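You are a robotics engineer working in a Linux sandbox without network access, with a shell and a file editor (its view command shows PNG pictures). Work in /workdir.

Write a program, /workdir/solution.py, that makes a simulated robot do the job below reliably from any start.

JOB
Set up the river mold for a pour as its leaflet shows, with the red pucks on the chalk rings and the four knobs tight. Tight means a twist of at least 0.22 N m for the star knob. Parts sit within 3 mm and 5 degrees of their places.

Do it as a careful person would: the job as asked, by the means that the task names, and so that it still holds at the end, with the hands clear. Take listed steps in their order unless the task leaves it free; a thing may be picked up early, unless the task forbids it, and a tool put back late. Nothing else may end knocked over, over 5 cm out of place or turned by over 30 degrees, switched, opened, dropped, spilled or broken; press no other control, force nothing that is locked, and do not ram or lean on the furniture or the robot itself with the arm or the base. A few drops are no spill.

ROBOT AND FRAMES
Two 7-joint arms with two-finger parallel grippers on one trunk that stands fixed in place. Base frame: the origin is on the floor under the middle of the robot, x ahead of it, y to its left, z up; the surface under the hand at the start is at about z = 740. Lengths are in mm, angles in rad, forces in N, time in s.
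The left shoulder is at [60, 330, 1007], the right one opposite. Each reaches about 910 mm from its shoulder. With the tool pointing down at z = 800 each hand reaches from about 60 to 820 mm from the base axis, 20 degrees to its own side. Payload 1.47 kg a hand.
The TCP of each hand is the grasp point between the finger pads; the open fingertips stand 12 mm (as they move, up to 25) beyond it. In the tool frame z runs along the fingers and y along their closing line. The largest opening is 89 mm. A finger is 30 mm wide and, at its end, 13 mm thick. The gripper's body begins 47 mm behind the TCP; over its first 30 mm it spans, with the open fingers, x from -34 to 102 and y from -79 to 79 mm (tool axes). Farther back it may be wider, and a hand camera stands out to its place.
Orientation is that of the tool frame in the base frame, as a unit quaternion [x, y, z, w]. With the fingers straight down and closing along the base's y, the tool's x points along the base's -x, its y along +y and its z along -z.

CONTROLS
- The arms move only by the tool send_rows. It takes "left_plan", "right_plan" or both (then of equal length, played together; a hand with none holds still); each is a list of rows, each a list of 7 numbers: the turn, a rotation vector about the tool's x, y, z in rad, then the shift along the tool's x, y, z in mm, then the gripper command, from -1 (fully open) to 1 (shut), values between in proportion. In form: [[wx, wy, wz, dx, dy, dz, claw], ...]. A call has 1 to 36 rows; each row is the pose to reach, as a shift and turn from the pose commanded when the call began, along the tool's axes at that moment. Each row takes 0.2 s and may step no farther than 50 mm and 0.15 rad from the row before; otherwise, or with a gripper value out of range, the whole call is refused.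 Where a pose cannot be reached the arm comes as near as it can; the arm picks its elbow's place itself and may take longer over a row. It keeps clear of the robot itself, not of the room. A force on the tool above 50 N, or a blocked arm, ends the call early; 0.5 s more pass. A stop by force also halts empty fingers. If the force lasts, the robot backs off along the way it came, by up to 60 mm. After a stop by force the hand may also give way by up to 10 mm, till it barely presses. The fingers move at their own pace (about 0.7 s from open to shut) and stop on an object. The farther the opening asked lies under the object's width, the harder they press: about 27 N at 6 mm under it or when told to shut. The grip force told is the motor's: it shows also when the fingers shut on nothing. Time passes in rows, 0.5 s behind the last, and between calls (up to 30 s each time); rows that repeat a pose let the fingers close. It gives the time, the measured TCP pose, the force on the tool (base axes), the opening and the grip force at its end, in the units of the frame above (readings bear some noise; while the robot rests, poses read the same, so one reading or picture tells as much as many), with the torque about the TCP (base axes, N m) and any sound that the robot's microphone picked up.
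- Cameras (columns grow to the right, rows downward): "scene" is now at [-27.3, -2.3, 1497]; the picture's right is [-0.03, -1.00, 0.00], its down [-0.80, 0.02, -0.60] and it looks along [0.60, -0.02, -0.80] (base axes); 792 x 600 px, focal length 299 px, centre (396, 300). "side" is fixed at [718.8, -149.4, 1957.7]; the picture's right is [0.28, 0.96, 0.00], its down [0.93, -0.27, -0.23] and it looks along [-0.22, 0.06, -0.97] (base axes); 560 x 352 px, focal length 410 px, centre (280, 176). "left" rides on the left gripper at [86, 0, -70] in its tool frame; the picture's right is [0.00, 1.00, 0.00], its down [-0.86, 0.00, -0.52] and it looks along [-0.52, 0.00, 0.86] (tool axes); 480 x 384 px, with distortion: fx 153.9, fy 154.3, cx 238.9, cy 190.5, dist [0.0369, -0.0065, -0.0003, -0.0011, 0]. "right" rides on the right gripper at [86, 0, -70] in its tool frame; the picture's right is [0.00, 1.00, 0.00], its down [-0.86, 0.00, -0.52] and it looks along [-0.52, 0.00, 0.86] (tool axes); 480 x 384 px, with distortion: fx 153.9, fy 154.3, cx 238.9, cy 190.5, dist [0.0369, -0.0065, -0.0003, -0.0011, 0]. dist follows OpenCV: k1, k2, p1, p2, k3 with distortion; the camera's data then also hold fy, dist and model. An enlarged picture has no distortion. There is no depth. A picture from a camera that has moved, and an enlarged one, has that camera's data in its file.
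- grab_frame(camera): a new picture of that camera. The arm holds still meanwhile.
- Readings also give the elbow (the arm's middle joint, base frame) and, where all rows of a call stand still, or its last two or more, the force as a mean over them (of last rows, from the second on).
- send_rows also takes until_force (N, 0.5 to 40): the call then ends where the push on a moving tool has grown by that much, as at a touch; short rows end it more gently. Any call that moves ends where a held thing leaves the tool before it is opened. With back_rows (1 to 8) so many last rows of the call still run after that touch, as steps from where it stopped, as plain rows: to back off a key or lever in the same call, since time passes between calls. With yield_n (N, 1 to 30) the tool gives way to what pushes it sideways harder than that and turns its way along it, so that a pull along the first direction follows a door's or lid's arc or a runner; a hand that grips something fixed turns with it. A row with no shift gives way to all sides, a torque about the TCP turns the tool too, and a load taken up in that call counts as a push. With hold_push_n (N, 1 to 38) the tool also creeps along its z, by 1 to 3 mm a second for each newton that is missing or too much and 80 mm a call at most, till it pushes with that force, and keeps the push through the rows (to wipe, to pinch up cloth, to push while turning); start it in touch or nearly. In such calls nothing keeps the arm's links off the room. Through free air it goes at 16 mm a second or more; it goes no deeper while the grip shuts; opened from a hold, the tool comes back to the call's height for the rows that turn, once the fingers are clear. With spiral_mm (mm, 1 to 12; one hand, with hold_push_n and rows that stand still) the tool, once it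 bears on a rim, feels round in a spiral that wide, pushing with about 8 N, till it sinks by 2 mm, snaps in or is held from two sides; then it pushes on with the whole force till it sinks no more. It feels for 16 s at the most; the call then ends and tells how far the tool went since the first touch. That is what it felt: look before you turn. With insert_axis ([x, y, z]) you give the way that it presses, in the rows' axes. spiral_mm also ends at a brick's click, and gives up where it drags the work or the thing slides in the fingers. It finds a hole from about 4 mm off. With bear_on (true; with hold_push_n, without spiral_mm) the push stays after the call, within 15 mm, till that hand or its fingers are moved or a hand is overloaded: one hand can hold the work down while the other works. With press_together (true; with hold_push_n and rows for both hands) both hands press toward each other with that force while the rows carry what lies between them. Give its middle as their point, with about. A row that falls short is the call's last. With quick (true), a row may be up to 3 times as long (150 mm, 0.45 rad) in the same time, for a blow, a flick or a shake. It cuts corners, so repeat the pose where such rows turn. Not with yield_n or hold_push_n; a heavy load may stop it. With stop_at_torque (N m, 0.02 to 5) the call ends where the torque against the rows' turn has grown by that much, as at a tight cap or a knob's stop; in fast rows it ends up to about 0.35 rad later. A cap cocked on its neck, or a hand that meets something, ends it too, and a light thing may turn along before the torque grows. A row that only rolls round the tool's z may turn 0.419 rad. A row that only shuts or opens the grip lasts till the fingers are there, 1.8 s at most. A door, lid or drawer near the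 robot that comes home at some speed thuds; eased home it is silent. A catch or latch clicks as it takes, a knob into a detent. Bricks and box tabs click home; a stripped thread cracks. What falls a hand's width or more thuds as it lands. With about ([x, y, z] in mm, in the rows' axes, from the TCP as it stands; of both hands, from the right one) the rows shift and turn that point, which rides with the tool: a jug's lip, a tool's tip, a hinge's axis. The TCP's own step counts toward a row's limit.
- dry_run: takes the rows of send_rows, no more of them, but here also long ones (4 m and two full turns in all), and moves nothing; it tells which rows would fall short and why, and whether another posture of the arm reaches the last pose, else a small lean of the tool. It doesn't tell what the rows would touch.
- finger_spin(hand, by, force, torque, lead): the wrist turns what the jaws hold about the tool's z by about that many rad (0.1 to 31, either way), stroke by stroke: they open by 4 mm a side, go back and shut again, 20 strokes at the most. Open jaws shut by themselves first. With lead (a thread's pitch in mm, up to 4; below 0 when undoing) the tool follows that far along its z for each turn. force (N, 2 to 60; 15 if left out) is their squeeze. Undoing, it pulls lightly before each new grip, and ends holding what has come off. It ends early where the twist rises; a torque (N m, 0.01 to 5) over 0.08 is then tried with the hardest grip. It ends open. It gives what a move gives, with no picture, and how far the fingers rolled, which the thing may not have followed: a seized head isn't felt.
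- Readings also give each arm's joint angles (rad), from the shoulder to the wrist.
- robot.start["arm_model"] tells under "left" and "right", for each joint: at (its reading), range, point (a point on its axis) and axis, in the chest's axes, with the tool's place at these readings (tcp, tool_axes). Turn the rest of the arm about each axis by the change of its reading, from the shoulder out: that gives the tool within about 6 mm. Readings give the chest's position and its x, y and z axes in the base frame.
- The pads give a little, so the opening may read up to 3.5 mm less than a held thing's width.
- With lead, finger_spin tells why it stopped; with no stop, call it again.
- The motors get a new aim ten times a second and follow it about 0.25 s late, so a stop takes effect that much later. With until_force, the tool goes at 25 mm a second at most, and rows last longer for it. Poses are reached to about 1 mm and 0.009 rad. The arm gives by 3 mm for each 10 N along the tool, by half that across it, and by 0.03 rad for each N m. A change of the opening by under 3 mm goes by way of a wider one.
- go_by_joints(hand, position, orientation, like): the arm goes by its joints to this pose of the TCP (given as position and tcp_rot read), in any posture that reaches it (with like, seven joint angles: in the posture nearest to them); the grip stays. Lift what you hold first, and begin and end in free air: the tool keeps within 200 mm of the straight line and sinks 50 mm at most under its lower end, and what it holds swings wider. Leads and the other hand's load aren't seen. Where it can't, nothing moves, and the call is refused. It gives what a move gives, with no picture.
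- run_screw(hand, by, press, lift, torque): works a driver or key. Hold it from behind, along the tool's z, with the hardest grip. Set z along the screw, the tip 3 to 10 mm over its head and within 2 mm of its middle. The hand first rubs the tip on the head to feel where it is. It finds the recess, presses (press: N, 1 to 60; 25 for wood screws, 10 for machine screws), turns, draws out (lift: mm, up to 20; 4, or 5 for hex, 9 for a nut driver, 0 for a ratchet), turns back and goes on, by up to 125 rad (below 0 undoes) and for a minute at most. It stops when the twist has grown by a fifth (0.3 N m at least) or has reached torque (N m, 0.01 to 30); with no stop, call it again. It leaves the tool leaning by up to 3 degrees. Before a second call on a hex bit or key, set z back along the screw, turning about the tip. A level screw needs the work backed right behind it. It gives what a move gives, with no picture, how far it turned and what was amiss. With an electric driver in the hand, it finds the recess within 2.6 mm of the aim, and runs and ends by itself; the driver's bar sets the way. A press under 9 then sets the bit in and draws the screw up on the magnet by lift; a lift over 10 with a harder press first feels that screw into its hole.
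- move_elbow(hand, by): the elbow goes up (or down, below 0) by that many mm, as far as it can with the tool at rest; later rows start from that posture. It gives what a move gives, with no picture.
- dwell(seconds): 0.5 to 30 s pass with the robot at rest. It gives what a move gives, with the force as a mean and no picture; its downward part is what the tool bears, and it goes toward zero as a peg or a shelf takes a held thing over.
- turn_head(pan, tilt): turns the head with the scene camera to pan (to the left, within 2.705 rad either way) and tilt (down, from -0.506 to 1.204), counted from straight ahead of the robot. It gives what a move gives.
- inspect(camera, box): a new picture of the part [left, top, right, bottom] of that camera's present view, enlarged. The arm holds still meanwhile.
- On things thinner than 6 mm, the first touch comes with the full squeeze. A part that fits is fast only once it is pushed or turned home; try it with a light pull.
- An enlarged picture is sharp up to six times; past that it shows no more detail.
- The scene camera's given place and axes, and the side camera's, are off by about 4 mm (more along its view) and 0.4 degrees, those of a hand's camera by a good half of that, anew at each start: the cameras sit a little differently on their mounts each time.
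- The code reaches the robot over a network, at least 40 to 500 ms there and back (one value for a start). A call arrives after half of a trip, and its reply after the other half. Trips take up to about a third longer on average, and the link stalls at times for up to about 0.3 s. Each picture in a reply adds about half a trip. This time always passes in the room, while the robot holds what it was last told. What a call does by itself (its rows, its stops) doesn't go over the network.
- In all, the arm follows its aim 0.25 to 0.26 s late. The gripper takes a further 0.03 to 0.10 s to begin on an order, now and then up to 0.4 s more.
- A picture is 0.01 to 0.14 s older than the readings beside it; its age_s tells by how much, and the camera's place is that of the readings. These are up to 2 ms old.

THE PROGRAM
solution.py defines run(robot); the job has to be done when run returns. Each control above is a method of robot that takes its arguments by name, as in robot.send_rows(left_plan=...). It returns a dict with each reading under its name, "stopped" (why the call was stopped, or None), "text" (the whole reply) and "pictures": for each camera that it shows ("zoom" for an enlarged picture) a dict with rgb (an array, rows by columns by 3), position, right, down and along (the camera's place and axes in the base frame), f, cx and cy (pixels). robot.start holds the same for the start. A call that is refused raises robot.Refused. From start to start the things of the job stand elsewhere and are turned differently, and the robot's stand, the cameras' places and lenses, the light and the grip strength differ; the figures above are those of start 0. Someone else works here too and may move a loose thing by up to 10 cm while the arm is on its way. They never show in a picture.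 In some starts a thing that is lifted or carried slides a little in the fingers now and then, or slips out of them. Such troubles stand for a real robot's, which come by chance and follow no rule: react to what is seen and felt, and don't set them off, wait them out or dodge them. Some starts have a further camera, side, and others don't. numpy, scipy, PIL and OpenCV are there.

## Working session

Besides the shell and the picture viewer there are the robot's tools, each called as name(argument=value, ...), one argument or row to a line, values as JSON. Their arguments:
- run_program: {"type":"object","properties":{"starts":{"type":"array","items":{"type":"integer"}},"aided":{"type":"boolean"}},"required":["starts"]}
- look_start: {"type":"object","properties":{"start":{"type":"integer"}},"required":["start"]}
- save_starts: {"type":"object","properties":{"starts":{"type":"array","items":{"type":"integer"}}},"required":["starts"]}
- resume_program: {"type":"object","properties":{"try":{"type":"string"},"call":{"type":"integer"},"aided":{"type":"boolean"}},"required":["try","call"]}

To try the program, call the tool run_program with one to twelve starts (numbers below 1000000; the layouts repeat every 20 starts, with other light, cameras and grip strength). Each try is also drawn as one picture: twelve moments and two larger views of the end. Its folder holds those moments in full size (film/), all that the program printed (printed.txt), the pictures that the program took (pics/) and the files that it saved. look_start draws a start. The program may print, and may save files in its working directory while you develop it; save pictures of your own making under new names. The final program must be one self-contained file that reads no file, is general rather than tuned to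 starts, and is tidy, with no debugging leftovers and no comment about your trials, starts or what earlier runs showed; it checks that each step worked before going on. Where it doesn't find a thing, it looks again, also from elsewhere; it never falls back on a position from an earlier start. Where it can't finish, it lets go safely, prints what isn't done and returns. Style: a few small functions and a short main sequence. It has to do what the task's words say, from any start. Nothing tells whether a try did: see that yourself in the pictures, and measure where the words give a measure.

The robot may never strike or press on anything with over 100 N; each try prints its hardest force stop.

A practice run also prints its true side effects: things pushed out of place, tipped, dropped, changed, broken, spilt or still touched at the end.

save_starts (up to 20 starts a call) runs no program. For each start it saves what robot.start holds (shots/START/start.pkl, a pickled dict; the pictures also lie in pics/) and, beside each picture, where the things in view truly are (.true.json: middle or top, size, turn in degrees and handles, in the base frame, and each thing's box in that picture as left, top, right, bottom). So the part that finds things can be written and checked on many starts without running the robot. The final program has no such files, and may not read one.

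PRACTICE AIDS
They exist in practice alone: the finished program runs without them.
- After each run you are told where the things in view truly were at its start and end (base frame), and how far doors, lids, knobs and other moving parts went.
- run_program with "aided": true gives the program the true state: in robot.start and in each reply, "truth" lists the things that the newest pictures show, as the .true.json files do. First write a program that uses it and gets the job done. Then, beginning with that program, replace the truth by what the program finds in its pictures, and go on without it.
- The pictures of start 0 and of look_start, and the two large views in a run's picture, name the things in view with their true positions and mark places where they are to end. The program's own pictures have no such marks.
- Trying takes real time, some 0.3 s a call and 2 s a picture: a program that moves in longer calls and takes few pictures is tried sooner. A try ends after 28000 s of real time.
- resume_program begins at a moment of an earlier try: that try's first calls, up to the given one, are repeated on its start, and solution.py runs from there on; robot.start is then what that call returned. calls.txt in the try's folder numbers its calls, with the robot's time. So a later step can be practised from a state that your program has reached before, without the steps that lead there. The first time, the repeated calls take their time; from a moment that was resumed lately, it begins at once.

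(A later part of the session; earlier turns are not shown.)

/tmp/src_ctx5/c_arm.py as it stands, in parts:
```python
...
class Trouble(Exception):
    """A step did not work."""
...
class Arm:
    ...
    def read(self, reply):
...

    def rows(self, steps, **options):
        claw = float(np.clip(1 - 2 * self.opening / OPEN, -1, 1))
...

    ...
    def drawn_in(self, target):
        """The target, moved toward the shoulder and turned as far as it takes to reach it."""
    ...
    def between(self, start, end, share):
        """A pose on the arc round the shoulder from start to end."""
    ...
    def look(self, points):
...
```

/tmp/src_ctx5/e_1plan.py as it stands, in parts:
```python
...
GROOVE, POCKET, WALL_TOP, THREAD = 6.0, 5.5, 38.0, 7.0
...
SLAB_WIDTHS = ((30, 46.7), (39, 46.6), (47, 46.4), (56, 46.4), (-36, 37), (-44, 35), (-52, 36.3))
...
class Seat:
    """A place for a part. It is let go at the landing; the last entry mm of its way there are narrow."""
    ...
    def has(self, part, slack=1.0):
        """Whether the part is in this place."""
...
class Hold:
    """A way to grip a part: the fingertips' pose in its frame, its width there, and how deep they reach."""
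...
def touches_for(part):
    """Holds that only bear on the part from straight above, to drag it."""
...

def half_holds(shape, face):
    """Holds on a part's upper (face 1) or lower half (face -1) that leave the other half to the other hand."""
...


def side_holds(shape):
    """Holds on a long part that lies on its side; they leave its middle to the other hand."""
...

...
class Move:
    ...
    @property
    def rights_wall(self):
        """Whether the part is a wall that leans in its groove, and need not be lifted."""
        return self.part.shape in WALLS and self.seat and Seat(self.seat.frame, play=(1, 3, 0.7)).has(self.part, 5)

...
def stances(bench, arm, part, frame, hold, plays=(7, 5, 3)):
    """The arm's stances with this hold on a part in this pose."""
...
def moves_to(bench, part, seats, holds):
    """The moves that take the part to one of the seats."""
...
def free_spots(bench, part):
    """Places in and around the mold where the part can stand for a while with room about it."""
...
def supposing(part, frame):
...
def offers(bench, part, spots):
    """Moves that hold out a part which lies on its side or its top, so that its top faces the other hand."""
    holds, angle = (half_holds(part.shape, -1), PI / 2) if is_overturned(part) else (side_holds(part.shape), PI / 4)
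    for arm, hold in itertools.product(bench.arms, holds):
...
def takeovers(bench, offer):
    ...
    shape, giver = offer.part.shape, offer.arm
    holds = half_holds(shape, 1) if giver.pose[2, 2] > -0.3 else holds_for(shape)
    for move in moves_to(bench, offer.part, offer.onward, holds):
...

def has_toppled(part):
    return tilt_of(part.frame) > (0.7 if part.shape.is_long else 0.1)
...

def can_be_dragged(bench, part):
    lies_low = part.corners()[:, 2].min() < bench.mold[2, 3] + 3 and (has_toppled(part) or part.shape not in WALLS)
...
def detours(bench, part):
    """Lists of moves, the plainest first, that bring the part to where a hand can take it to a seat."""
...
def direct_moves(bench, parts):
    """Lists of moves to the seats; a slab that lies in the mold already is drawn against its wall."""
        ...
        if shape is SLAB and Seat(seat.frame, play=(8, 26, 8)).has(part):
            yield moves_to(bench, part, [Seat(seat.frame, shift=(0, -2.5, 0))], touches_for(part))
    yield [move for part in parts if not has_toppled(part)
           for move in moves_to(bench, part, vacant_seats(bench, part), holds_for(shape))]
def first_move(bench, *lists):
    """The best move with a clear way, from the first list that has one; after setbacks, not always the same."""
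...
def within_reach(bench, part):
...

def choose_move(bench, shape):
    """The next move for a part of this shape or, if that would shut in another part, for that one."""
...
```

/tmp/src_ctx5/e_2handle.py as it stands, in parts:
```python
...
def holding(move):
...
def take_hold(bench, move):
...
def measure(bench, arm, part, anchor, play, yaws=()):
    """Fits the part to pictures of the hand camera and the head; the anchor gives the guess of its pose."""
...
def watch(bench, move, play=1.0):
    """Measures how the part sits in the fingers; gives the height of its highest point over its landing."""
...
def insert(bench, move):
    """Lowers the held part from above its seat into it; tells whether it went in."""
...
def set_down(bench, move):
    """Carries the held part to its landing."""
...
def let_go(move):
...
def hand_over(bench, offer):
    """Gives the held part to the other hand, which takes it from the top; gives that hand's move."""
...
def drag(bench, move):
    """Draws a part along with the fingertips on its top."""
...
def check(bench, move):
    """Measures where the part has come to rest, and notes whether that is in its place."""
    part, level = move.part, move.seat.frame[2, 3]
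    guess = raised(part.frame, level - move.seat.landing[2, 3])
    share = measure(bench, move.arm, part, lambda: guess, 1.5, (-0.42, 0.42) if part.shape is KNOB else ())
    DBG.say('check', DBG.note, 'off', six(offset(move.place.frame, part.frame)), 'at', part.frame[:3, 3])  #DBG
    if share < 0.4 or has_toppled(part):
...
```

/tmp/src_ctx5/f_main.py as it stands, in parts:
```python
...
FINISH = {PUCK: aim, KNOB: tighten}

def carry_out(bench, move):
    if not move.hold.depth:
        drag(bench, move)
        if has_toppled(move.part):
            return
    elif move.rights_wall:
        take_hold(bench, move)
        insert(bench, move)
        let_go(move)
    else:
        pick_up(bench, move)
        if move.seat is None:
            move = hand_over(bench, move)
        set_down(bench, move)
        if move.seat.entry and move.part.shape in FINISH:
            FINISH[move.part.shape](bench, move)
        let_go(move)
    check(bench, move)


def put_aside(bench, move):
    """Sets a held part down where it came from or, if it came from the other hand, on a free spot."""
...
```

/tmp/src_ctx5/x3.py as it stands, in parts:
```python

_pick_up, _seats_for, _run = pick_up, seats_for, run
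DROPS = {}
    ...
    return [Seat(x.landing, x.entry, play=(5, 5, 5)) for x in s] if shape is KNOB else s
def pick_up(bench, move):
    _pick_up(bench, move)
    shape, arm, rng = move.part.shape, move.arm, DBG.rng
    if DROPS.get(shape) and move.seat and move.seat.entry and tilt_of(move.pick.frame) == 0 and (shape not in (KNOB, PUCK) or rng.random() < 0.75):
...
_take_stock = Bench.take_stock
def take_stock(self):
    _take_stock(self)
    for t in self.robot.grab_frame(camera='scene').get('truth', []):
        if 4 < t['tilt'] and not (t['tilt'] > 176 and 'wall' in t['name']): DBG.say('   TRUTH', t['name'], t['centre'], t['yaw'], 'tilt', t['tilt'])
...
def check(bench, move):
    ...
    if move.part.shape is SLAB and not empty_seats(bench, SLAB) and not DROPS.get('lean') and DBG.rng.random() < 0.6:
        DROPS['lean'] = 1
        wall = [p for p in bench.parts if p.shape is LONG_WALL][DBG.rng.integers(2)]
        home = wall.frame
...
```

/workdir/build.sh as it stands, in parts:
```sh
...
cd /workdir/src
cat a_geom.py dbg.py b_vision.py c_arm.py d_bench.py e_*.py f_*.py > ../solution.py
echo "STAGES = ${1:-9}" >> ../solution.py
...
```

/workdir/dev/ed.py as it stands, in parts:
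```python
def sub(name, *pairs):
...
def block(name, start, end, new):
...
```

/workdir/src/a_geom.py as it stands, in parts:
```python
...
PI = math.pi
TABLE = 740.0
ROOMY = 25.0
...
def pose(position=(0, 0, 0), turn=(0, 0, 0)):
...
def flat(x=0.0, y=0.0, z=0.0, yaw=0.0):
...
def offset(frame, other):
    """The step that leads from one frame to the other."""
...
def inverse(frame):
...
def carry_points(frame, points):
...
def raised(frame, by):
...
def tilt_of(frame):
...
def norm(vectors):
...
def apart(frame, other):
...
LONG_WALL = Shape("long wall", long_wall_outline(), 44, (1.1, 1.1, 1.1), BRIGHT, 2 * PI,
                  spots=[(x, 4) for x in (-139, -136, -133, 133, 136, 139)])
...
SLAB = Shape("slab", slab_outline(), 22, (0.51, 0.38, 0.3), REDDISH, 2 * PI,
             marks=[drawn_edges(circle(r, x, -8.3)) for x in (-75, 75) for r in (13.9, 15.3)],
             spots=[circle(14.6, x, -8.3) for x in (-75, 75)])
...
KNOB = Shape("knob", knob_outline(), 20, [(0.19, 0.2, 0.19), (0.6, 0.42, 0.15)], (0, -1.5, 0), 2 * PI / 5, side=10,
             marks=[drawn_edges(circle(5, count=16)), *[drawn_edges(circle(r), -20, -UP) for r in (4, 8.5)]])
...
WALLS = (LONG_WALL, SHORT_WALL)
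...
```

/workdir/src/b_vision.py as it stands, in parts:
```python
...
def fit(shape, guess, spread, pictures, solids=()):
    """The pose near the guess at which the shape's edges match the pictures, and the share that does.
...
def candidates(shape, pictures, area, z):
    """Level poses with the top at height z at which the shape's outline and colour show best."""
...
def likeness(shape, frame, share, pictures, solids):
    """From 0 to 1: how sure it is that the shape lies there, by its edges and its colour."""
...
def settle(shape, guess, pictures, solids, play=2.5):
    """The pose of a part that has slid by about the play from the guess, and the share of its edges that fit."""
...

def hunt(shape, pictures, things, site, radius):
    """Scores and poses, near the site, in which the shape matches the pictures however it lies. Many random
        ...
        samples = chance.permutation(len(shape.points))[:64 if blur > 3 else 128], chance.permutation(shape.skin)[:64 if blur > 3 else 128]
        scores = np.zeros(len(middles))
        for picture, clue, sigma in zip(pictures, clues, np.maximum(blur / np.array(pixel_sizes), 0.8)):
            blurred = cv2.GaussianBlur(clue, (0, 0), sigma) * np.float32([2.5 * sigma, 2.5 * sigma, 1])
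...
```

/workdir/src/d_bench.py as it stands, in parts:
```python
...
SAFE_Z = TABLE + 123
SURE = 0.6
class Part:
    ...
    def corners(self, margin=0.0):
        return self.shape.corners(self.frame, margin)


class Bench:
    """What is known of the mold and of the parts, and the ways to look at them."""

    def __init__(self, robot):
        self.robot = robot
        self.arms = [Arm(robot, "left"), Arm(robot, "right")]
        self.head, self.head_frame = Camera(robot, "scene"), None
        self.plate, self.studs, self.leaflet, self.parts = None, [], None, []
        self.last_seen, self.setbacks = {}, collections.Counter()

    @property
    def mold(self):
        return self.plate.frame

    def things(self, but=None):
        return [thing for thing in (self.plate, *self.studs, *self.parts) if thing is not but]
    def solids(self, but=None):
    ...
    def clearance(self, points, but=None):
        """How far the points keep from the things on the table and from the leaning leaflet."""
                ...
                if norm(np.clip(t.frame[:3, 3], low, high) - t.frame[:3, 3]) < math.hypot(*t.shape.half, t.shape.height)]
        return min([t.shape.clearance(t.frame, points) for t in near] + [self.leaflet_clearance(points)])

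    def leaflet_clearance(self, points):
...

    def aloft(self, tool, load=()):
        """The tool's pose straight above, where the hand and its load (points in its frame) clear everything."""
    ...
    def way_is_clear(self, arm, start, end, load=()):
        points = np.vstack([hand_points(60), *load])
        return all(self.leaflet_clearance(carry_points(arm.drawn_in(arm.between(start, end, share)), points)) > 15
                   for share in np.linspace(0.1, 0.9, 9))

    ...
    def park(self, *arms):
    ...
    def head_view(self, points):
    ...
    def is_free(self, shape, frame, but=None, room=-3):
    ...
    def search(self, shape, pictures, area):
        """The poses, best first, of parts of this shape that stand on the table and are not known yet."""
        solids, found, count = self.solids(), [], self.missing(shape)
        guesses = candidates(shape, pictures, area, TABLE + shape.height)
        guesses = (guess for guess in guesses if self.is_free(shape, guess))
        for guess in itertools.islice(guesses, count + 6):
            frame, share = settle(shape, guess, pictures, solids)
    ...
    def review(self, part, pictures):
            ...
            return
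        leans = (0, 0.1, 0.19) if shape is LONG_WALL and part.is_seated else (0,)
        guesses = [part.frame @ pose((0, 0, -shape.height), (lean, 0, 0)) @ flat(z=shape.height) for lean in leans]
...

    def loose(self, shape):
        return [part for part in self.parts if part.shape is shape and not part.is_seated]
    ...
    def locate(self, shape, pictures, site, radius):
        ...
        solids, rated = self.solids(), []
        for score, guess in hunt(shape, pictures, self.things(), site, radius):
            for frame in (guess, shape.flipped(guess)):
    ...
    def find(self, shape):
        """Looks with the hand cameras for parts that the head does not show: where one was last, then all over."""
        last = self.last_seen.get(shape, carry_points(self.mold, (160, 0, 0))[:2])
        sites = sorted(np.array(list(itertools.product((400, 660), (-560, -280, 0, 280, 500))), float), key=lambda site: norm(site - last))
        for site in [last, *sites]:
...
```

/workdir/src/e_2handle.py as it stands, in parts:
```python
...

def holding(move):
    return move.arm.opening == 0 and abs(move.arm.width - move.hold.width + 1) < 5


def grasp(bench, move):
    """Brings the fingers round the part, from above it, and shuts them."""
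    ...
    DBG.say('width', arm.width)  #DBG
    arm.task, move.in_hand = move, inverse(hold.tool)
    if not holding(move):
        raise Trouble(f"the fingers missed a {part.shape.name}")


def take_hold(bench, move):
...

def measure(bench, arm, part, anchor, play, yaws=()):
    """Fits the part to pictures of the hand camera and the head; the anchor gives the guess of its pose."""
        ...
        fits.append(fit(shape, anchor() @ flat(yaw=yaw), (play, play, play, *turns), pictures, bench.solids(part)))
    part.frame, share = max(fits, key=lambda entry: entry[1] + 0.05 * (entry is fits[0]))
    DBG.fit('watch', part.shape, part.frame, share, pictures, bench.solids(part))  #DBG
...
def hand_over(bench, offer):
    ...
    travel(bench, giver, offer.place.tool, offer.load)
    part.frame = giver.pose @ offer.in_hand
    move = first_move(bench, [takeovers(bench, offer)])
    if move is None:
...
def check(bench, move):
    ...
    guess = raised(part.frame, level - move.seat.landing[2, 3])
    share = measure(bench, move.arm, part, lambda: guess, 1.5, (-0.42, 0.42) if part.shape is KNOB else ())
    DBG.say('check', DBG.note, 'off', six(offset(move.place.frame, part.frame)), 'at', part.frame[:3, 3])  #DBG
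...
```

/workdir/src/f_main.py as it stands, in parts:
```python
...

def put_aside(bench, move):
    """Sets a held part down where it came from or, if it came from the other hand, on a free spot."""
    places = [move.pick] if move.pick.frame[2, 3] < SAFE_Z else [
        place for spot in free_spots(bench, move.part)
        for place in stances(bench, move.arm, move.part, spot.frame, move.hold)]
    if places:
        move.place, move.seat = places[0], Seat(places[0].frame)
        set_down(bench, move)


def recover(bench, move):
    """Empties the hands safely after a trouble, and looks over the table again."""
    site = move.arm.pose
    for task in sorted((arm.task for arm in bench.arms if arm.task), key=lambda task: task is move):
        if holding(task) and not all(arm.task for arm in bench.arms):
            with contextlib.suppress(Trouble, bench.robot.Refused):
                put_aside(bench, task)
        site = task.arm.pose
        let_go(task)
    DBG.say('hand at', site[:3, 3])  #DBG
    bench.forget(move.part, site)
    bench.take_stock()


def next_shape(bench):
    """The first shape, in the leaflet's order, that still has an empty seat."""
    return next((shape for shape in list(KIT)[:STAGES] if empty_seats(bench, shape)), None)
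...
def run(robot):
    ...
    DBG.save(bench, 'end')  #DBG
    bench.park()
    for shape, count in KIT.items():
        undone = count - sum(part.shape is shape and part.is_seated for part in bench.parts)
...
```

View /workdir/dev/a.png

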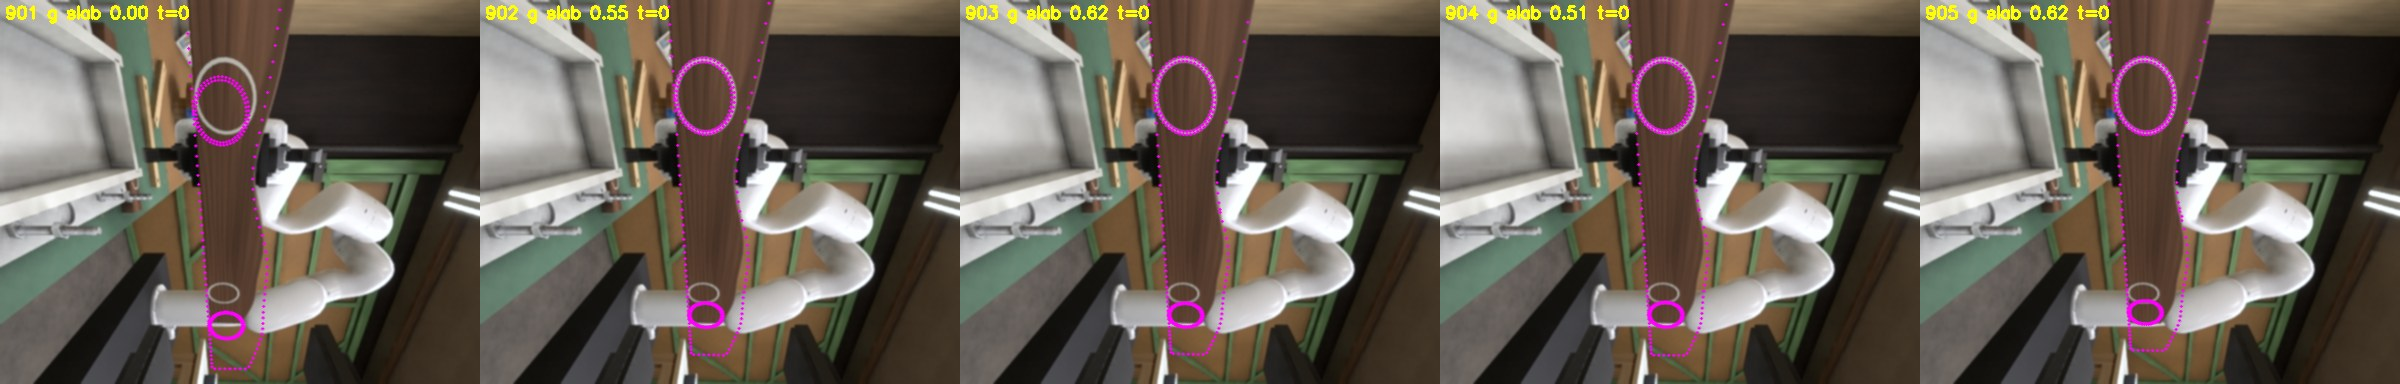

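```bash
cd /workdir && python3 - <<'E'
import sys; sys.path.insert(0,'/workdir/dev')
from ed import *
# leaflet in the hunt
sub('b_vision.py','def hunt(shape, pictures, things, site, radius):','def hunt(shape, pictures, things, room, site, radius):',
 '''        scores = np.zeros(len(middles))
''','''        scores = np.where(room(middles) > 0, 0.0, -1.0)
''')
block('d_bench.py','        return min([t.shape.clearance','    def aloft','''        return min([t.shape.clearance(t.frame, points) for t in near] + [self.off_leaflet(points).min()])

    def off_leaflet(self, points):
        """How far each point keeps from the leaflet."""
        if self.leaflet is None:
            return np.full(len(points), ROOMY)
        along, behind, above = carry_points(inverse(self.leaflet), points).T
        return np.maximum(np.abs(along) - 215, 0.5 * above - 0.87 * (behind + 22)).clip(max=ROOMY)

''')
sub('d_bench.py','''        return all(self.leaflet_clearance(carry_points(arm.drawn_in(arm.between(start, end, share)), points)) > 15
                   for share in np.linspace(0.1, 0.9, 9))''','''        way = [arm.drawn_in(arm.between(start, end, share)) for share in np.linspace(0.1, 0.9, 9)]
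        return all(self.off_leaflet(carry_points(tool, points)).min() > 15 for tool in way)''',
 'hunt(shape, pictures, self.things(), site, radius)','hunt(shape, pictures, self.things(), self.off_leaflet, site, radius)',
 '''        guesses = candidates(shape, pictures, area, TABLE + shape.height)
        guesses = (guess for guess in guesses if self.is_free(shape, guess))
''','''        guesses = self.last_seen[shape][-1:] + candidates(shape, pictures, area, TABLE + shape.height)
        guesses = (guess for guess in guesses if self.is_free(shape, guess))
''',
 'self.last_seen, self.setbacks = {}, collections.Counter()','self.last_seen, self.setbacks = collections.defaultdict(list), collections.Counter()',
 '''        last = self.last_seen.get(shape, carry_points(self.mold, (160, 0, 0))[:2])
''','''        last = [self.mold @ flat(160), *self.last_seen[shape]][-1][:2, 3]
''',
 '"""The poses, best first, of parts of this shape that stand on the table and are not known yet."""','"""The poses, best first, of unknown parts of this shape that stand on the table or where one was last."""')
block('d_bench.py','        leans = (0, 0.1, 0.19)','    def loose(','''        leans = (0, 0.1, 0.19, 0.36) if shape is LONG_WALL and part.is_seated else (0,)
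        guesses = [part.frame @ pose((0, 0, -shape.height), (lean, 0, 0)) @ flat(z=shape.height) for lean in leans]
        frame, share = max((settle(shape, guess, pictures, solids) for guess in guesses), key=lambda entry: entry[1])
        sureness = share if part.has_toppled else likeness(shape, frame, share, pictures, solids)
        shift = offset(part.frame, frame)[:3] * ((0, 1, 0) if shape in WALLS and part.is_seated else 1)
        DBG.say('review', part.shape.name, 'seated' if part.is_seated else 'loose', round(share, 2), round(sureness, 2), six(offset(part.frame, frame)))  #DBG
        if sureness < (0.3 if part.is_seated or tilt_of(part.frame) > 0.1 else 0.5):
            self.forget(part)
        elif share > SURE and norm(shift) > 2.5:
            part.frame, part.is_seated = frame, False

    def forget(self, part):
        self.parts = [other for other in self.parts if other is not part]
        self.last_seen[part.shape].append(part.frame)

''')
sub('d_bench.py','''        return self.shape.corners(self.frame, margin)
''','''        return self.shape.corners(self.frame, margin)

    @property
    def has_toppled(self):
        return tilt_of(self.frame) > (0.7 if self.shape.is_long else 0.1)

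    @property
    def is_overturned(self):
        return tilt_of(self.frame) > 2.2
''')
block('e_1plan.py','def has_toppled','def can_be_dragged','')
import re
for f in ('e_1plan.py','e_2handle.py','f_main.py'):
    s=open('src/'+f).read(); s=re.sub(r'(has_toppled|is_overturned)\(((?:move\.)?part)\)',r'\2.\1',s); open('src/'+f,'w').write(s)
block('e_1plan.py','def half_holds','def side_holds','''def facing_holds(shape, face):
    """Holds from a part's top (face 1) or bottom (face -1) that leave room for a hand from the other face."""
    if shape is SLAB:
        depth, places = 17, [(x, width / 2 - 23.4, yaw, width) for x, width in SLAB_WIDTHS for yaw in (0, PI)]
    else:
        depth = shape.height / 2 - 1
        places = [(0, 0, yaw, 26 + 9 * face * (shape is KNOB)) for yaw in np.arange(6) * PI / 15]
    z, downward = face * (shape.height / 2 - depth), pose(turn=(PI * (face > 0), 0, 0))
    return [Hold(shape.middle @ flat(x, y, z, yaw) @ downward, width, depth, abs(x) / 10) for x, y, yaw, width in places]


''')
sub('e_1plan.py','half_holds(part.shape, -1)','facing_holds(part.shape, -1)','half_holds(shape, 1)','facing_holds(shape, 1)',
 'Seat(self.seat.frame, play=(1, 3, 0.7)).has(self.part, 5)','Seat(self.seat.frame, play=(0.7, 3, 0.5)).has(self.part, 7)',
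 '''            yield moves_to(bench, part, [Seat(seat.frame, shift=(0, -2.5, 0))], touches_for(part))
''','''            lag = 1 + apart(part.frame, seat.frame) / 13
            yield moves_to(bench, part, [Seat(seat.frame, shift=(0, -lag, 0))], touches_for(part))
''')
block('e_1plan.py','def choose_move',None,'''def is_covered(bench, part):
    return not bench.is_free(part.shape, raised(part.frame, 12), part)


def choose_move(bench, shape):
    """The next move for a part of this shape. Another part goes first if it has fallen on the mold, or if the
    move would shut it in."""
    parts = [part for part in bench.loose(shape) if not is_covered(bench, part)] or bench.loose(shape)
    if not parts:
        raise Trouble(f"a {shape.name} is not to be found")
    others = [part for part in bench.parts if not part.is_seated and part.shape is not shape]
    strays = [part for part in others if part.corners()[:, 2].max() > bench.mold[2, 3] + WALL_TOP + 10]
    move = first_move(bench, *[detours(bench, part) for part in strays], direct_moves(bench, parts),
                      *[detours(bench, part) for part in parts])
    if move is None:
        raise Trouble(f"no hand finds a way to bring a {shape.name} to its place")
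    with supposing(move.part, move.place.frame):
        shut_in = [part for part in bench.parts if not part.is_seated and part is not move.part
                   and apart(part.frame, move.place.frame) < 320 and not within_reach(bench, part)]
    return first_move(bench, *[detours(bench, part) for part in shut_in if within_reach(bench, part)]) or move
''')
sub('e_2handle.py','''def holding(move):
    return move.arm.opening == 0 and abs(move.arm.width - move.hold.width + 1) < 5


''','',
'''    arm.task, move.in_hand = move, inverse(hold.tool)
    if not holding(move):
        raise''','''    arm.task, move.in_hand = move, inverse(hold.tool)
    if abs(arm.width - hold.width + 1) > 5:
        let_go(move)
        raise''',
'''    if not holding(move):
        raise Trouble(f"a {part.shape.name} has slipped from the fingers")
    measure(bench, arm, part, lambda: arm.pose @ move.in_hand, play)
''','''    if not arm.is_holding:
        raise Trouble(f"a {part.shape.name} has slipped from the fingers")
    tool = move.hold.tool
    pivots = [tool @ pose(turn=(0, angle, 0)) @ inverse(tool) for angle in (-0.24, -0.12, 0.12, 0.24)]
    measure(bench, arm, part, lambda: arm.pose @ move.in_hand, play, pivots if play > 1 and part.shape.is_long else ())
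''',
'''    part.frame = giver.pose @ offer.in_hand
''','''    watch(bench, offer, 2)
''',
'(-0.42, 0.42) if part.shape is KNOB else ())','[flat(yaw=-0.42), flat(yaw=0.42)] if part.shape is KNOB else ())')
block('e_2handle.py','def measure(','    part.frame, share = max(fits','''def measure(bench, arm, part, anchor, play, variants=()):
    """Fits the part to pictures of the hand camera and the head; the anchor gives the guess of its pose."""
    shape, part.frame = part.shape, anchor()
    pictures = [arm.look(bench.plate.corners(8)), arm.look(part.corners(14))]
    bench.register(arm, pictures)
    pictures = [pictures[1], bench.head_view(part.corners(14))]
    closing, fits = np.abs(arm.pose[:3, 1] @ part.frame[:3, :3]), []
    for play, variant in [(play, flat()), (5, flat()), *[(3, variant) for variant in variants]]:
        if shape.is_long:
            turns = 0.0007, *np.maximum(closing[1:], 0.4) * play / shape.half[0]
        else:
            turns = 0.002, 0.002, 0.04 * play * shape.period + 0.001
        fits.append(fit(shape, anchor() @ variant, (play, play, play, *turns), pictures, bench.solids(part)))
''')
sub('c_arm.py','''    def rows(self''','''    @property
    def is_holding(self):
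        return self.opening == 0 and self.width > 5

    def rows(self''')
block('f_main.py','def put_aside','def next_shape','''def put_aside(bench, move):
    """Sets a held part down where it came from or on a free spot; failing that, on whatever lies below it."""
    arm = move.arm
    places = [move.pick] if move.pick.frame[2, 3] < SAFE_Z else [
        place for spot in free_spots(bench, move.part) for place in stances(bench, arm, move.part, spot.frame, move.hold)]
    for place in places[:1]:
        move.place, move.seat = place, Seat(place.frame)
        with contextlib.suppress(Trouble, bench.robot.Refused):
            return set_down(bench, move)
    if arm.is_holding:
        arm.move(raised(arm.pose, TABLE + 25 - arm.pose[2, 3]), until_force=4)


def recover(bench, move):
    """Empties the hands safely after a trouble, and looks over the table again."""
    for task in sorted((arm.task for arm in bench.arms if arm.task), key=lambda task: task is move):
        if task.arm.is_holding and not all(arm.task for arm in bench.arms):
            put_aside(bench, task)
        task.part.frame = task.arm.pose @ task.in_hand
        let_go(task)
    DBG.say('part at', move.part.frame[:3, 3])  #DBG
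    bench.forget(move.part)
    bench.take_stock()


''')
sub('f_main.py','''    bench.park()
''','''    with contextlib.suppress(Trouble, robot.Refused):
        bench.park()
''')
E
grep -n "holding\|has_toppled\|is_overturned\|leaflet_clearance" src/[a-f]*.py src/x3.py; ./build.sh; cat dev/plan.py
```

```text
src/c_arm.py:92:    def is_holding(self):
src/d_bench.py:18:    def has_toppled(self):
src/d_bench.py:22:    def is_overturned(self):
src/d_bench.py:214:        sureness = share if part.has_toppled else likeness(shape, frame, share, pictures, solids)
src/e_1plan.py:225:    holds, angle = (facing_holds(part.shape, -1), PI / 2) if part.is_overturned else (side_holds(part.shape), PI / 4)
src/e_1plan.py:244:    lies_low = part.corners()[:, 2].min() < bench.mold[2, 3] + 3 and (part.has_toppled or part.shape not in WALLS)
src/e_1plan.py:254:        if not part.has_toppled:
src/e_1plan.py:256:        if shape.is_long or part.is_overturned:
src/e_1plan.py:285:    yield [move for part in parts if not part.has_toppled
src/e_2handle.py:26:    if share < (0.45 if part.shape.is_long and not part.has_toppled else 0.3):
src/e_2handle.py:85:    if not arm.is_holding:
src/e_2handle.py:210:    if share < 0.4 or part.has_toppled:
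src/f_main.py:12:        if move.part.has_toppled:
src/f_main.py:38:    if arm.is_holding:
src/f_main.py:45:        if task.arm.is_holding and not all(arm.task for arm in bench.arms):
1677 ../solution.py
import sys,time,pickle; sys.path.insert(0,'/workdir/dev')
from tr import truth
exec(open('/workdir/solution.py').read())
NM={'long mold wall':LONG_WALL,'short mold wall':SHORT_WALL,'walnut slab':SLAB,'clamp bar':BAR,'hold-down puck':PUCK,'bubble level':LEVEL,'star knob':KNOB}
def tpose(t):
    sh=NM[t['name']]; yaw=np.radians(t['yaw'])+(PI/2 if sh in(SHORT_WALL,BAR) else 0)
    return flat(t['centre'][0],t['centre'][1],TABLE+sh.height,yaw)
class R: pass
DBG.say=lambda *a:0
LF={0:(300,54),2:(322,-16),15:(310,-108),1:(280,60),3:(290,70),6:(272,10),7:(268,40),8:(310,-30),9:(304,26),10:(308,-20),11:(286,50),12:(264,102),13:(258,-70),14:(272,-70),16:(296,0),17:(310,-68)}
plates=pickle.load(open('/workdir/dev/plates.pkl','rb'))
def make(i):
    r=R(); r.start=pickle.load(open(f'/workdir/shots/{i}/start.pkl','rb')); r.start.setdefault('stopped',None); r.start['text']=''
    b=Bench(r); b.plate=Part(PLATE,flat(*plates[i],759)); b.studs=[Part(shape, b.mold @ flat(x, y, shape.height)) for x, y in STUDS for shape in (STUD, NUT)]
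    b.parts=[Part(NM[t['name']],tpose(t)) for t in truth(i)]
    b.leaflet=b.mold@flat(*LF.get(i,(285,0)),-19,-PI/2)
    return b
def sim(b):
    out=[]; t0=time.time(); last=None
    for k in range(40):
        shape=next_shape(b)
        if not shape: break
        if shape is not last: out.append('|'); last=shape
        try: m=choose_move(b,shape)
        except Trouble as e:
            out.append(f'FAIL({shape.name} {[p.frame[:2,3] for p in b.loose(shape)]})'); break
        p=m.part; p.frame=(m.seat or m.onward[0]).frame; p.is_seated=any(s.has(p) for s in empty_seats(b,p.shape))
        out.append(f"{m.arm.side[0]}{'' if p.is_seated else '*'}{'' if p.shape is shape else p.shape.name}{'' if m.hold.depth else 'D'}{'' if m.seat else 'H'}:{m.cost:.0f}")
    return ' '.join(out)+f' {time.time()-t0:.0f}s'
if __name__=='__main__':
  from st import DBG as _
  for i in map(int,sys.argv[1:]) if sys.argv[1:] else range(20):
    b=make(i); b.parts.append(Part(KNOB,b.mold@flat(190,-260 if i%2 else 240,1)))
    print(i,plates[i],sim(b),flush=True)
```

```bash
cd /workdir && python3 - <<'E'
import sys; sys.path.insert(0,'/workdir/dev')
from ed import *
block('e_1plan.py','    def rights_wall','    @property\n    def load','''    def starts_in_seat(self):
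        """Whether the part need not be lifted: a wall that leans in its groove, or a knob on its stud."""
        is_guided = self.seat and self.part.shape in (*WALLS, KNOB)
        return is_guided and Seat(self.seat.frame, play=(0.8, 3, 1.3)).has(self.part, 7)

''')
block('f_main.py','def carry_out','def put_aside','''def carry_out(bench, move):
    """Makes the move; gives the move that ends it, which is the other hand's if that took over."""
    if not move.hold.depth:
        drag(bench, move)
        return move
    take_hold(bench, move)
    if not move.starts_in_seat:
        lift(move)
        move = move if move.seat else hand_over(bench, move)
        set_down(bench, move)
    elif move.part.shape in WALLS:
        insert(bench, move)
    if move.seat.entry and move.part.shape in FINISH:
        FINISH[move.part.shape](bench, move)
    let_go(move)
    return move


''')
sub('f_main.py','            carry_out(bench, move)\n','            check(bench, carry_out(bench, move))\n')
sub('e_2handle.py','''def pick_up(bench, move):
    take_hold(bench, move)
''','''def lift(move):
''','''    part, level = move.part, move.seat.frame[2, 3]
''','''    part, level = move.part, move.seat.frame[2, 3]
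    if part.has_toppled and not move.hold.depth:
        return
''')
sub('x3.py','_pick_up, _seats_for, _run = pick_up,','_lift, _seats_for, _run = lift,','''def pick_up(bench, move):
    _pick_up(bench, move)
''','''def lift(move):
    _lift(move); bench = DBG.bench
''','''    _take_stock(self)
''','''    DBG.bench = self; _take_stock(self)
''', "< 0.6:\n        DROPS['lean']","< 0.3:\n        DROPS['lean']")
E
./build.sh && (python3 dev/plan.py 0 1 2 3 4 5 6 7 8 9 > /tmp/pa & python3 dev/plan.py 10 11 12 13 14 15 16 17 18 19 > /tmp/pb; wait; cat /tmp/pa /tmp/pb | cut -c1-220); ./build.sh 9 - x3.py
```

```text
1677 ../solution.py
0 (515, -80) | l:3 l:3 | l:3 l:3 | r:4 r:9 | l:4 l:4 r:4 l:4 | r:3 r:3 | l:3 r:3 r:3 l*:5 r:3 | l:9 13s
1 (515, 20) | l:3 l:3 | l:3 l:3 | r:4 r:5 | l:4 l:4 l:4 l:5 | r:3 r:3 | r:3 l:3 r:3 l:3 | l:9 8s
2 (465, -30) | l:3 l:3 | l:3 l:3 | r:4 r*D:3 r:5 | l:4 l:4 l:4 l:11 | r:3 r:3 | r:3 l:3 l:3 r:9 | l:9 19s
3 (465, -80) | l:3 l:3 | l:3 l:3 | r:4 r:6 | r:4 l:4 l:4 l:4 | r:3 r:3 | r:3 l:3 r:3 r:3 | l:9 12s
4 (515, -30) | l:3 l:3 | l:3 l:3 | r:4 r:6 | l:4 l:4 l:4 r:4 | r:3 r:3 | l:3 r:3 r:3 l:3 | l:9 11s
5 (465, -80) | l:3 l:5 | l:3 r:3 | r:4 r:9 | l:4 l:4 l:4 l:4 | r:3 r:3 | r:3 r:3 r:3 l:3 | l:9 11s
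6 (515, -180) | l:3 r:3 | l:3 l*:3 r:3 | r:4 r:5 | l:4 l:4 r:4 r:9 | r:3 r:3 | r:3 r:3 l:3 l*:10 r:3 | l:9 17s
7 (565, -130) | l:3 r:5 | l:3 l*:6 r:3 | r:4 r*D:3 r:5 | r:4 l:4 l:4 l:5 | r:3 r:3 | r:3 r:3 r*:11 r:3 r*:5 r:3 | l:9 18s
8 (415, -30) | l:3 r:10 | l:3 l:5 | r:4 r:8 | r:4 l:4 l:4 l:5 | r:3 r:3 | l:3 l:3 r:3 l:3 | l:9 13s
9 (565, -130) | l:3 r:3 | l:3 r:8 | r:4 r:5 | l:4 l:4 l:5 l*:3 r:5 | r:3 r:3 | l:3 r:3 r:3 r*:5 r:3 | l:9 14s
10 (515, -30) | l:3 l:3 | l:3 l:3 | r:4 r:5 | l:4 l:4 l:4 l:4 | r:3 r:3 | l:3 r:3 r:3 l:3 | l:9 8s
11 (465, 20) | l:3 l:3 | l:3 l:3 | r:4 r:5 | l:4 l:4 l:4 r:5 | r:3 r:3 | r:3 l:3 r:3 r:3 | l:9 11s
12 (565, -80) | l:3 l:4 | r:3 l:3 | r:4 r:5 | l:4 l:4 l:5 l*:5 r:5 | r:3 r:3 | r:3 l:9 l*:5 l:3 l*:5 r:3 | l:9 14s
13 (465, -130) | l:3 l:3 | r:3 r:4 | r:4 r:5 | l:4 l:4 l:4 r:4 | r:3 r:3 | r:3 r:3 l:3 r*:12 r:3 | l:9 16s
14 (515, -130) | l:3 r:3 | l:3 l*:3 r:3 | r:4 r:7 | r:4 r:4 l:4 r:5 | r:3 r:3 | r:3 l:3 r:3 r:9 | l:9 17s
15 (565, -180) | l:3 l*:3 r:3 | l:3 r:8 | r:4 r:5 | l:4 r:5 l:5 l*:9 r:4 | r:3 r:3 | r:3 r:3 r:3 r*:5 l:3 | l:9 16s
16 (465, -30) | l:3 l:3 | l:3 l:3 | r:4 r:5 | l:4 l:4 l:4 l:5 | r:3 r:3 | l:3 l:3 r:3 l:3 | r:9 11s
17 (515, -130) | l:3 r:3 | l:3 r:3 | r:4 r:5 | l:4 l:4 l:4 r:5 | r:3 r:3 | r:3 r:3 r:3 r:9 | r:9 9s
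18 (465, -30) | l:3 l:6 | l:3 l:3 | r:4 r:5 | l:4 l:4 l:4 l:4 | r:3 r:3 | r:3 l:3 l:3 l:3 | l:9 7s
19 (465, -30) | l:4 l:11 | l:3 l:3 | r:4 r:5 | l:4 l:4 l:4 l:4 | r:3 r:3 | r:3 r:3 l:3 l:3 | l:9 12s
1718 ../solution.py
```

```bash
cd /workdir && sed -i 's/is_guided = self.seat and self.part.shape in/is_guided = self.seat and self.seat.entry and self.part.shape in/' src/e_1plan.py && ./build.sh 9 - x3.py
```

```text
1718 ../solution.py
```

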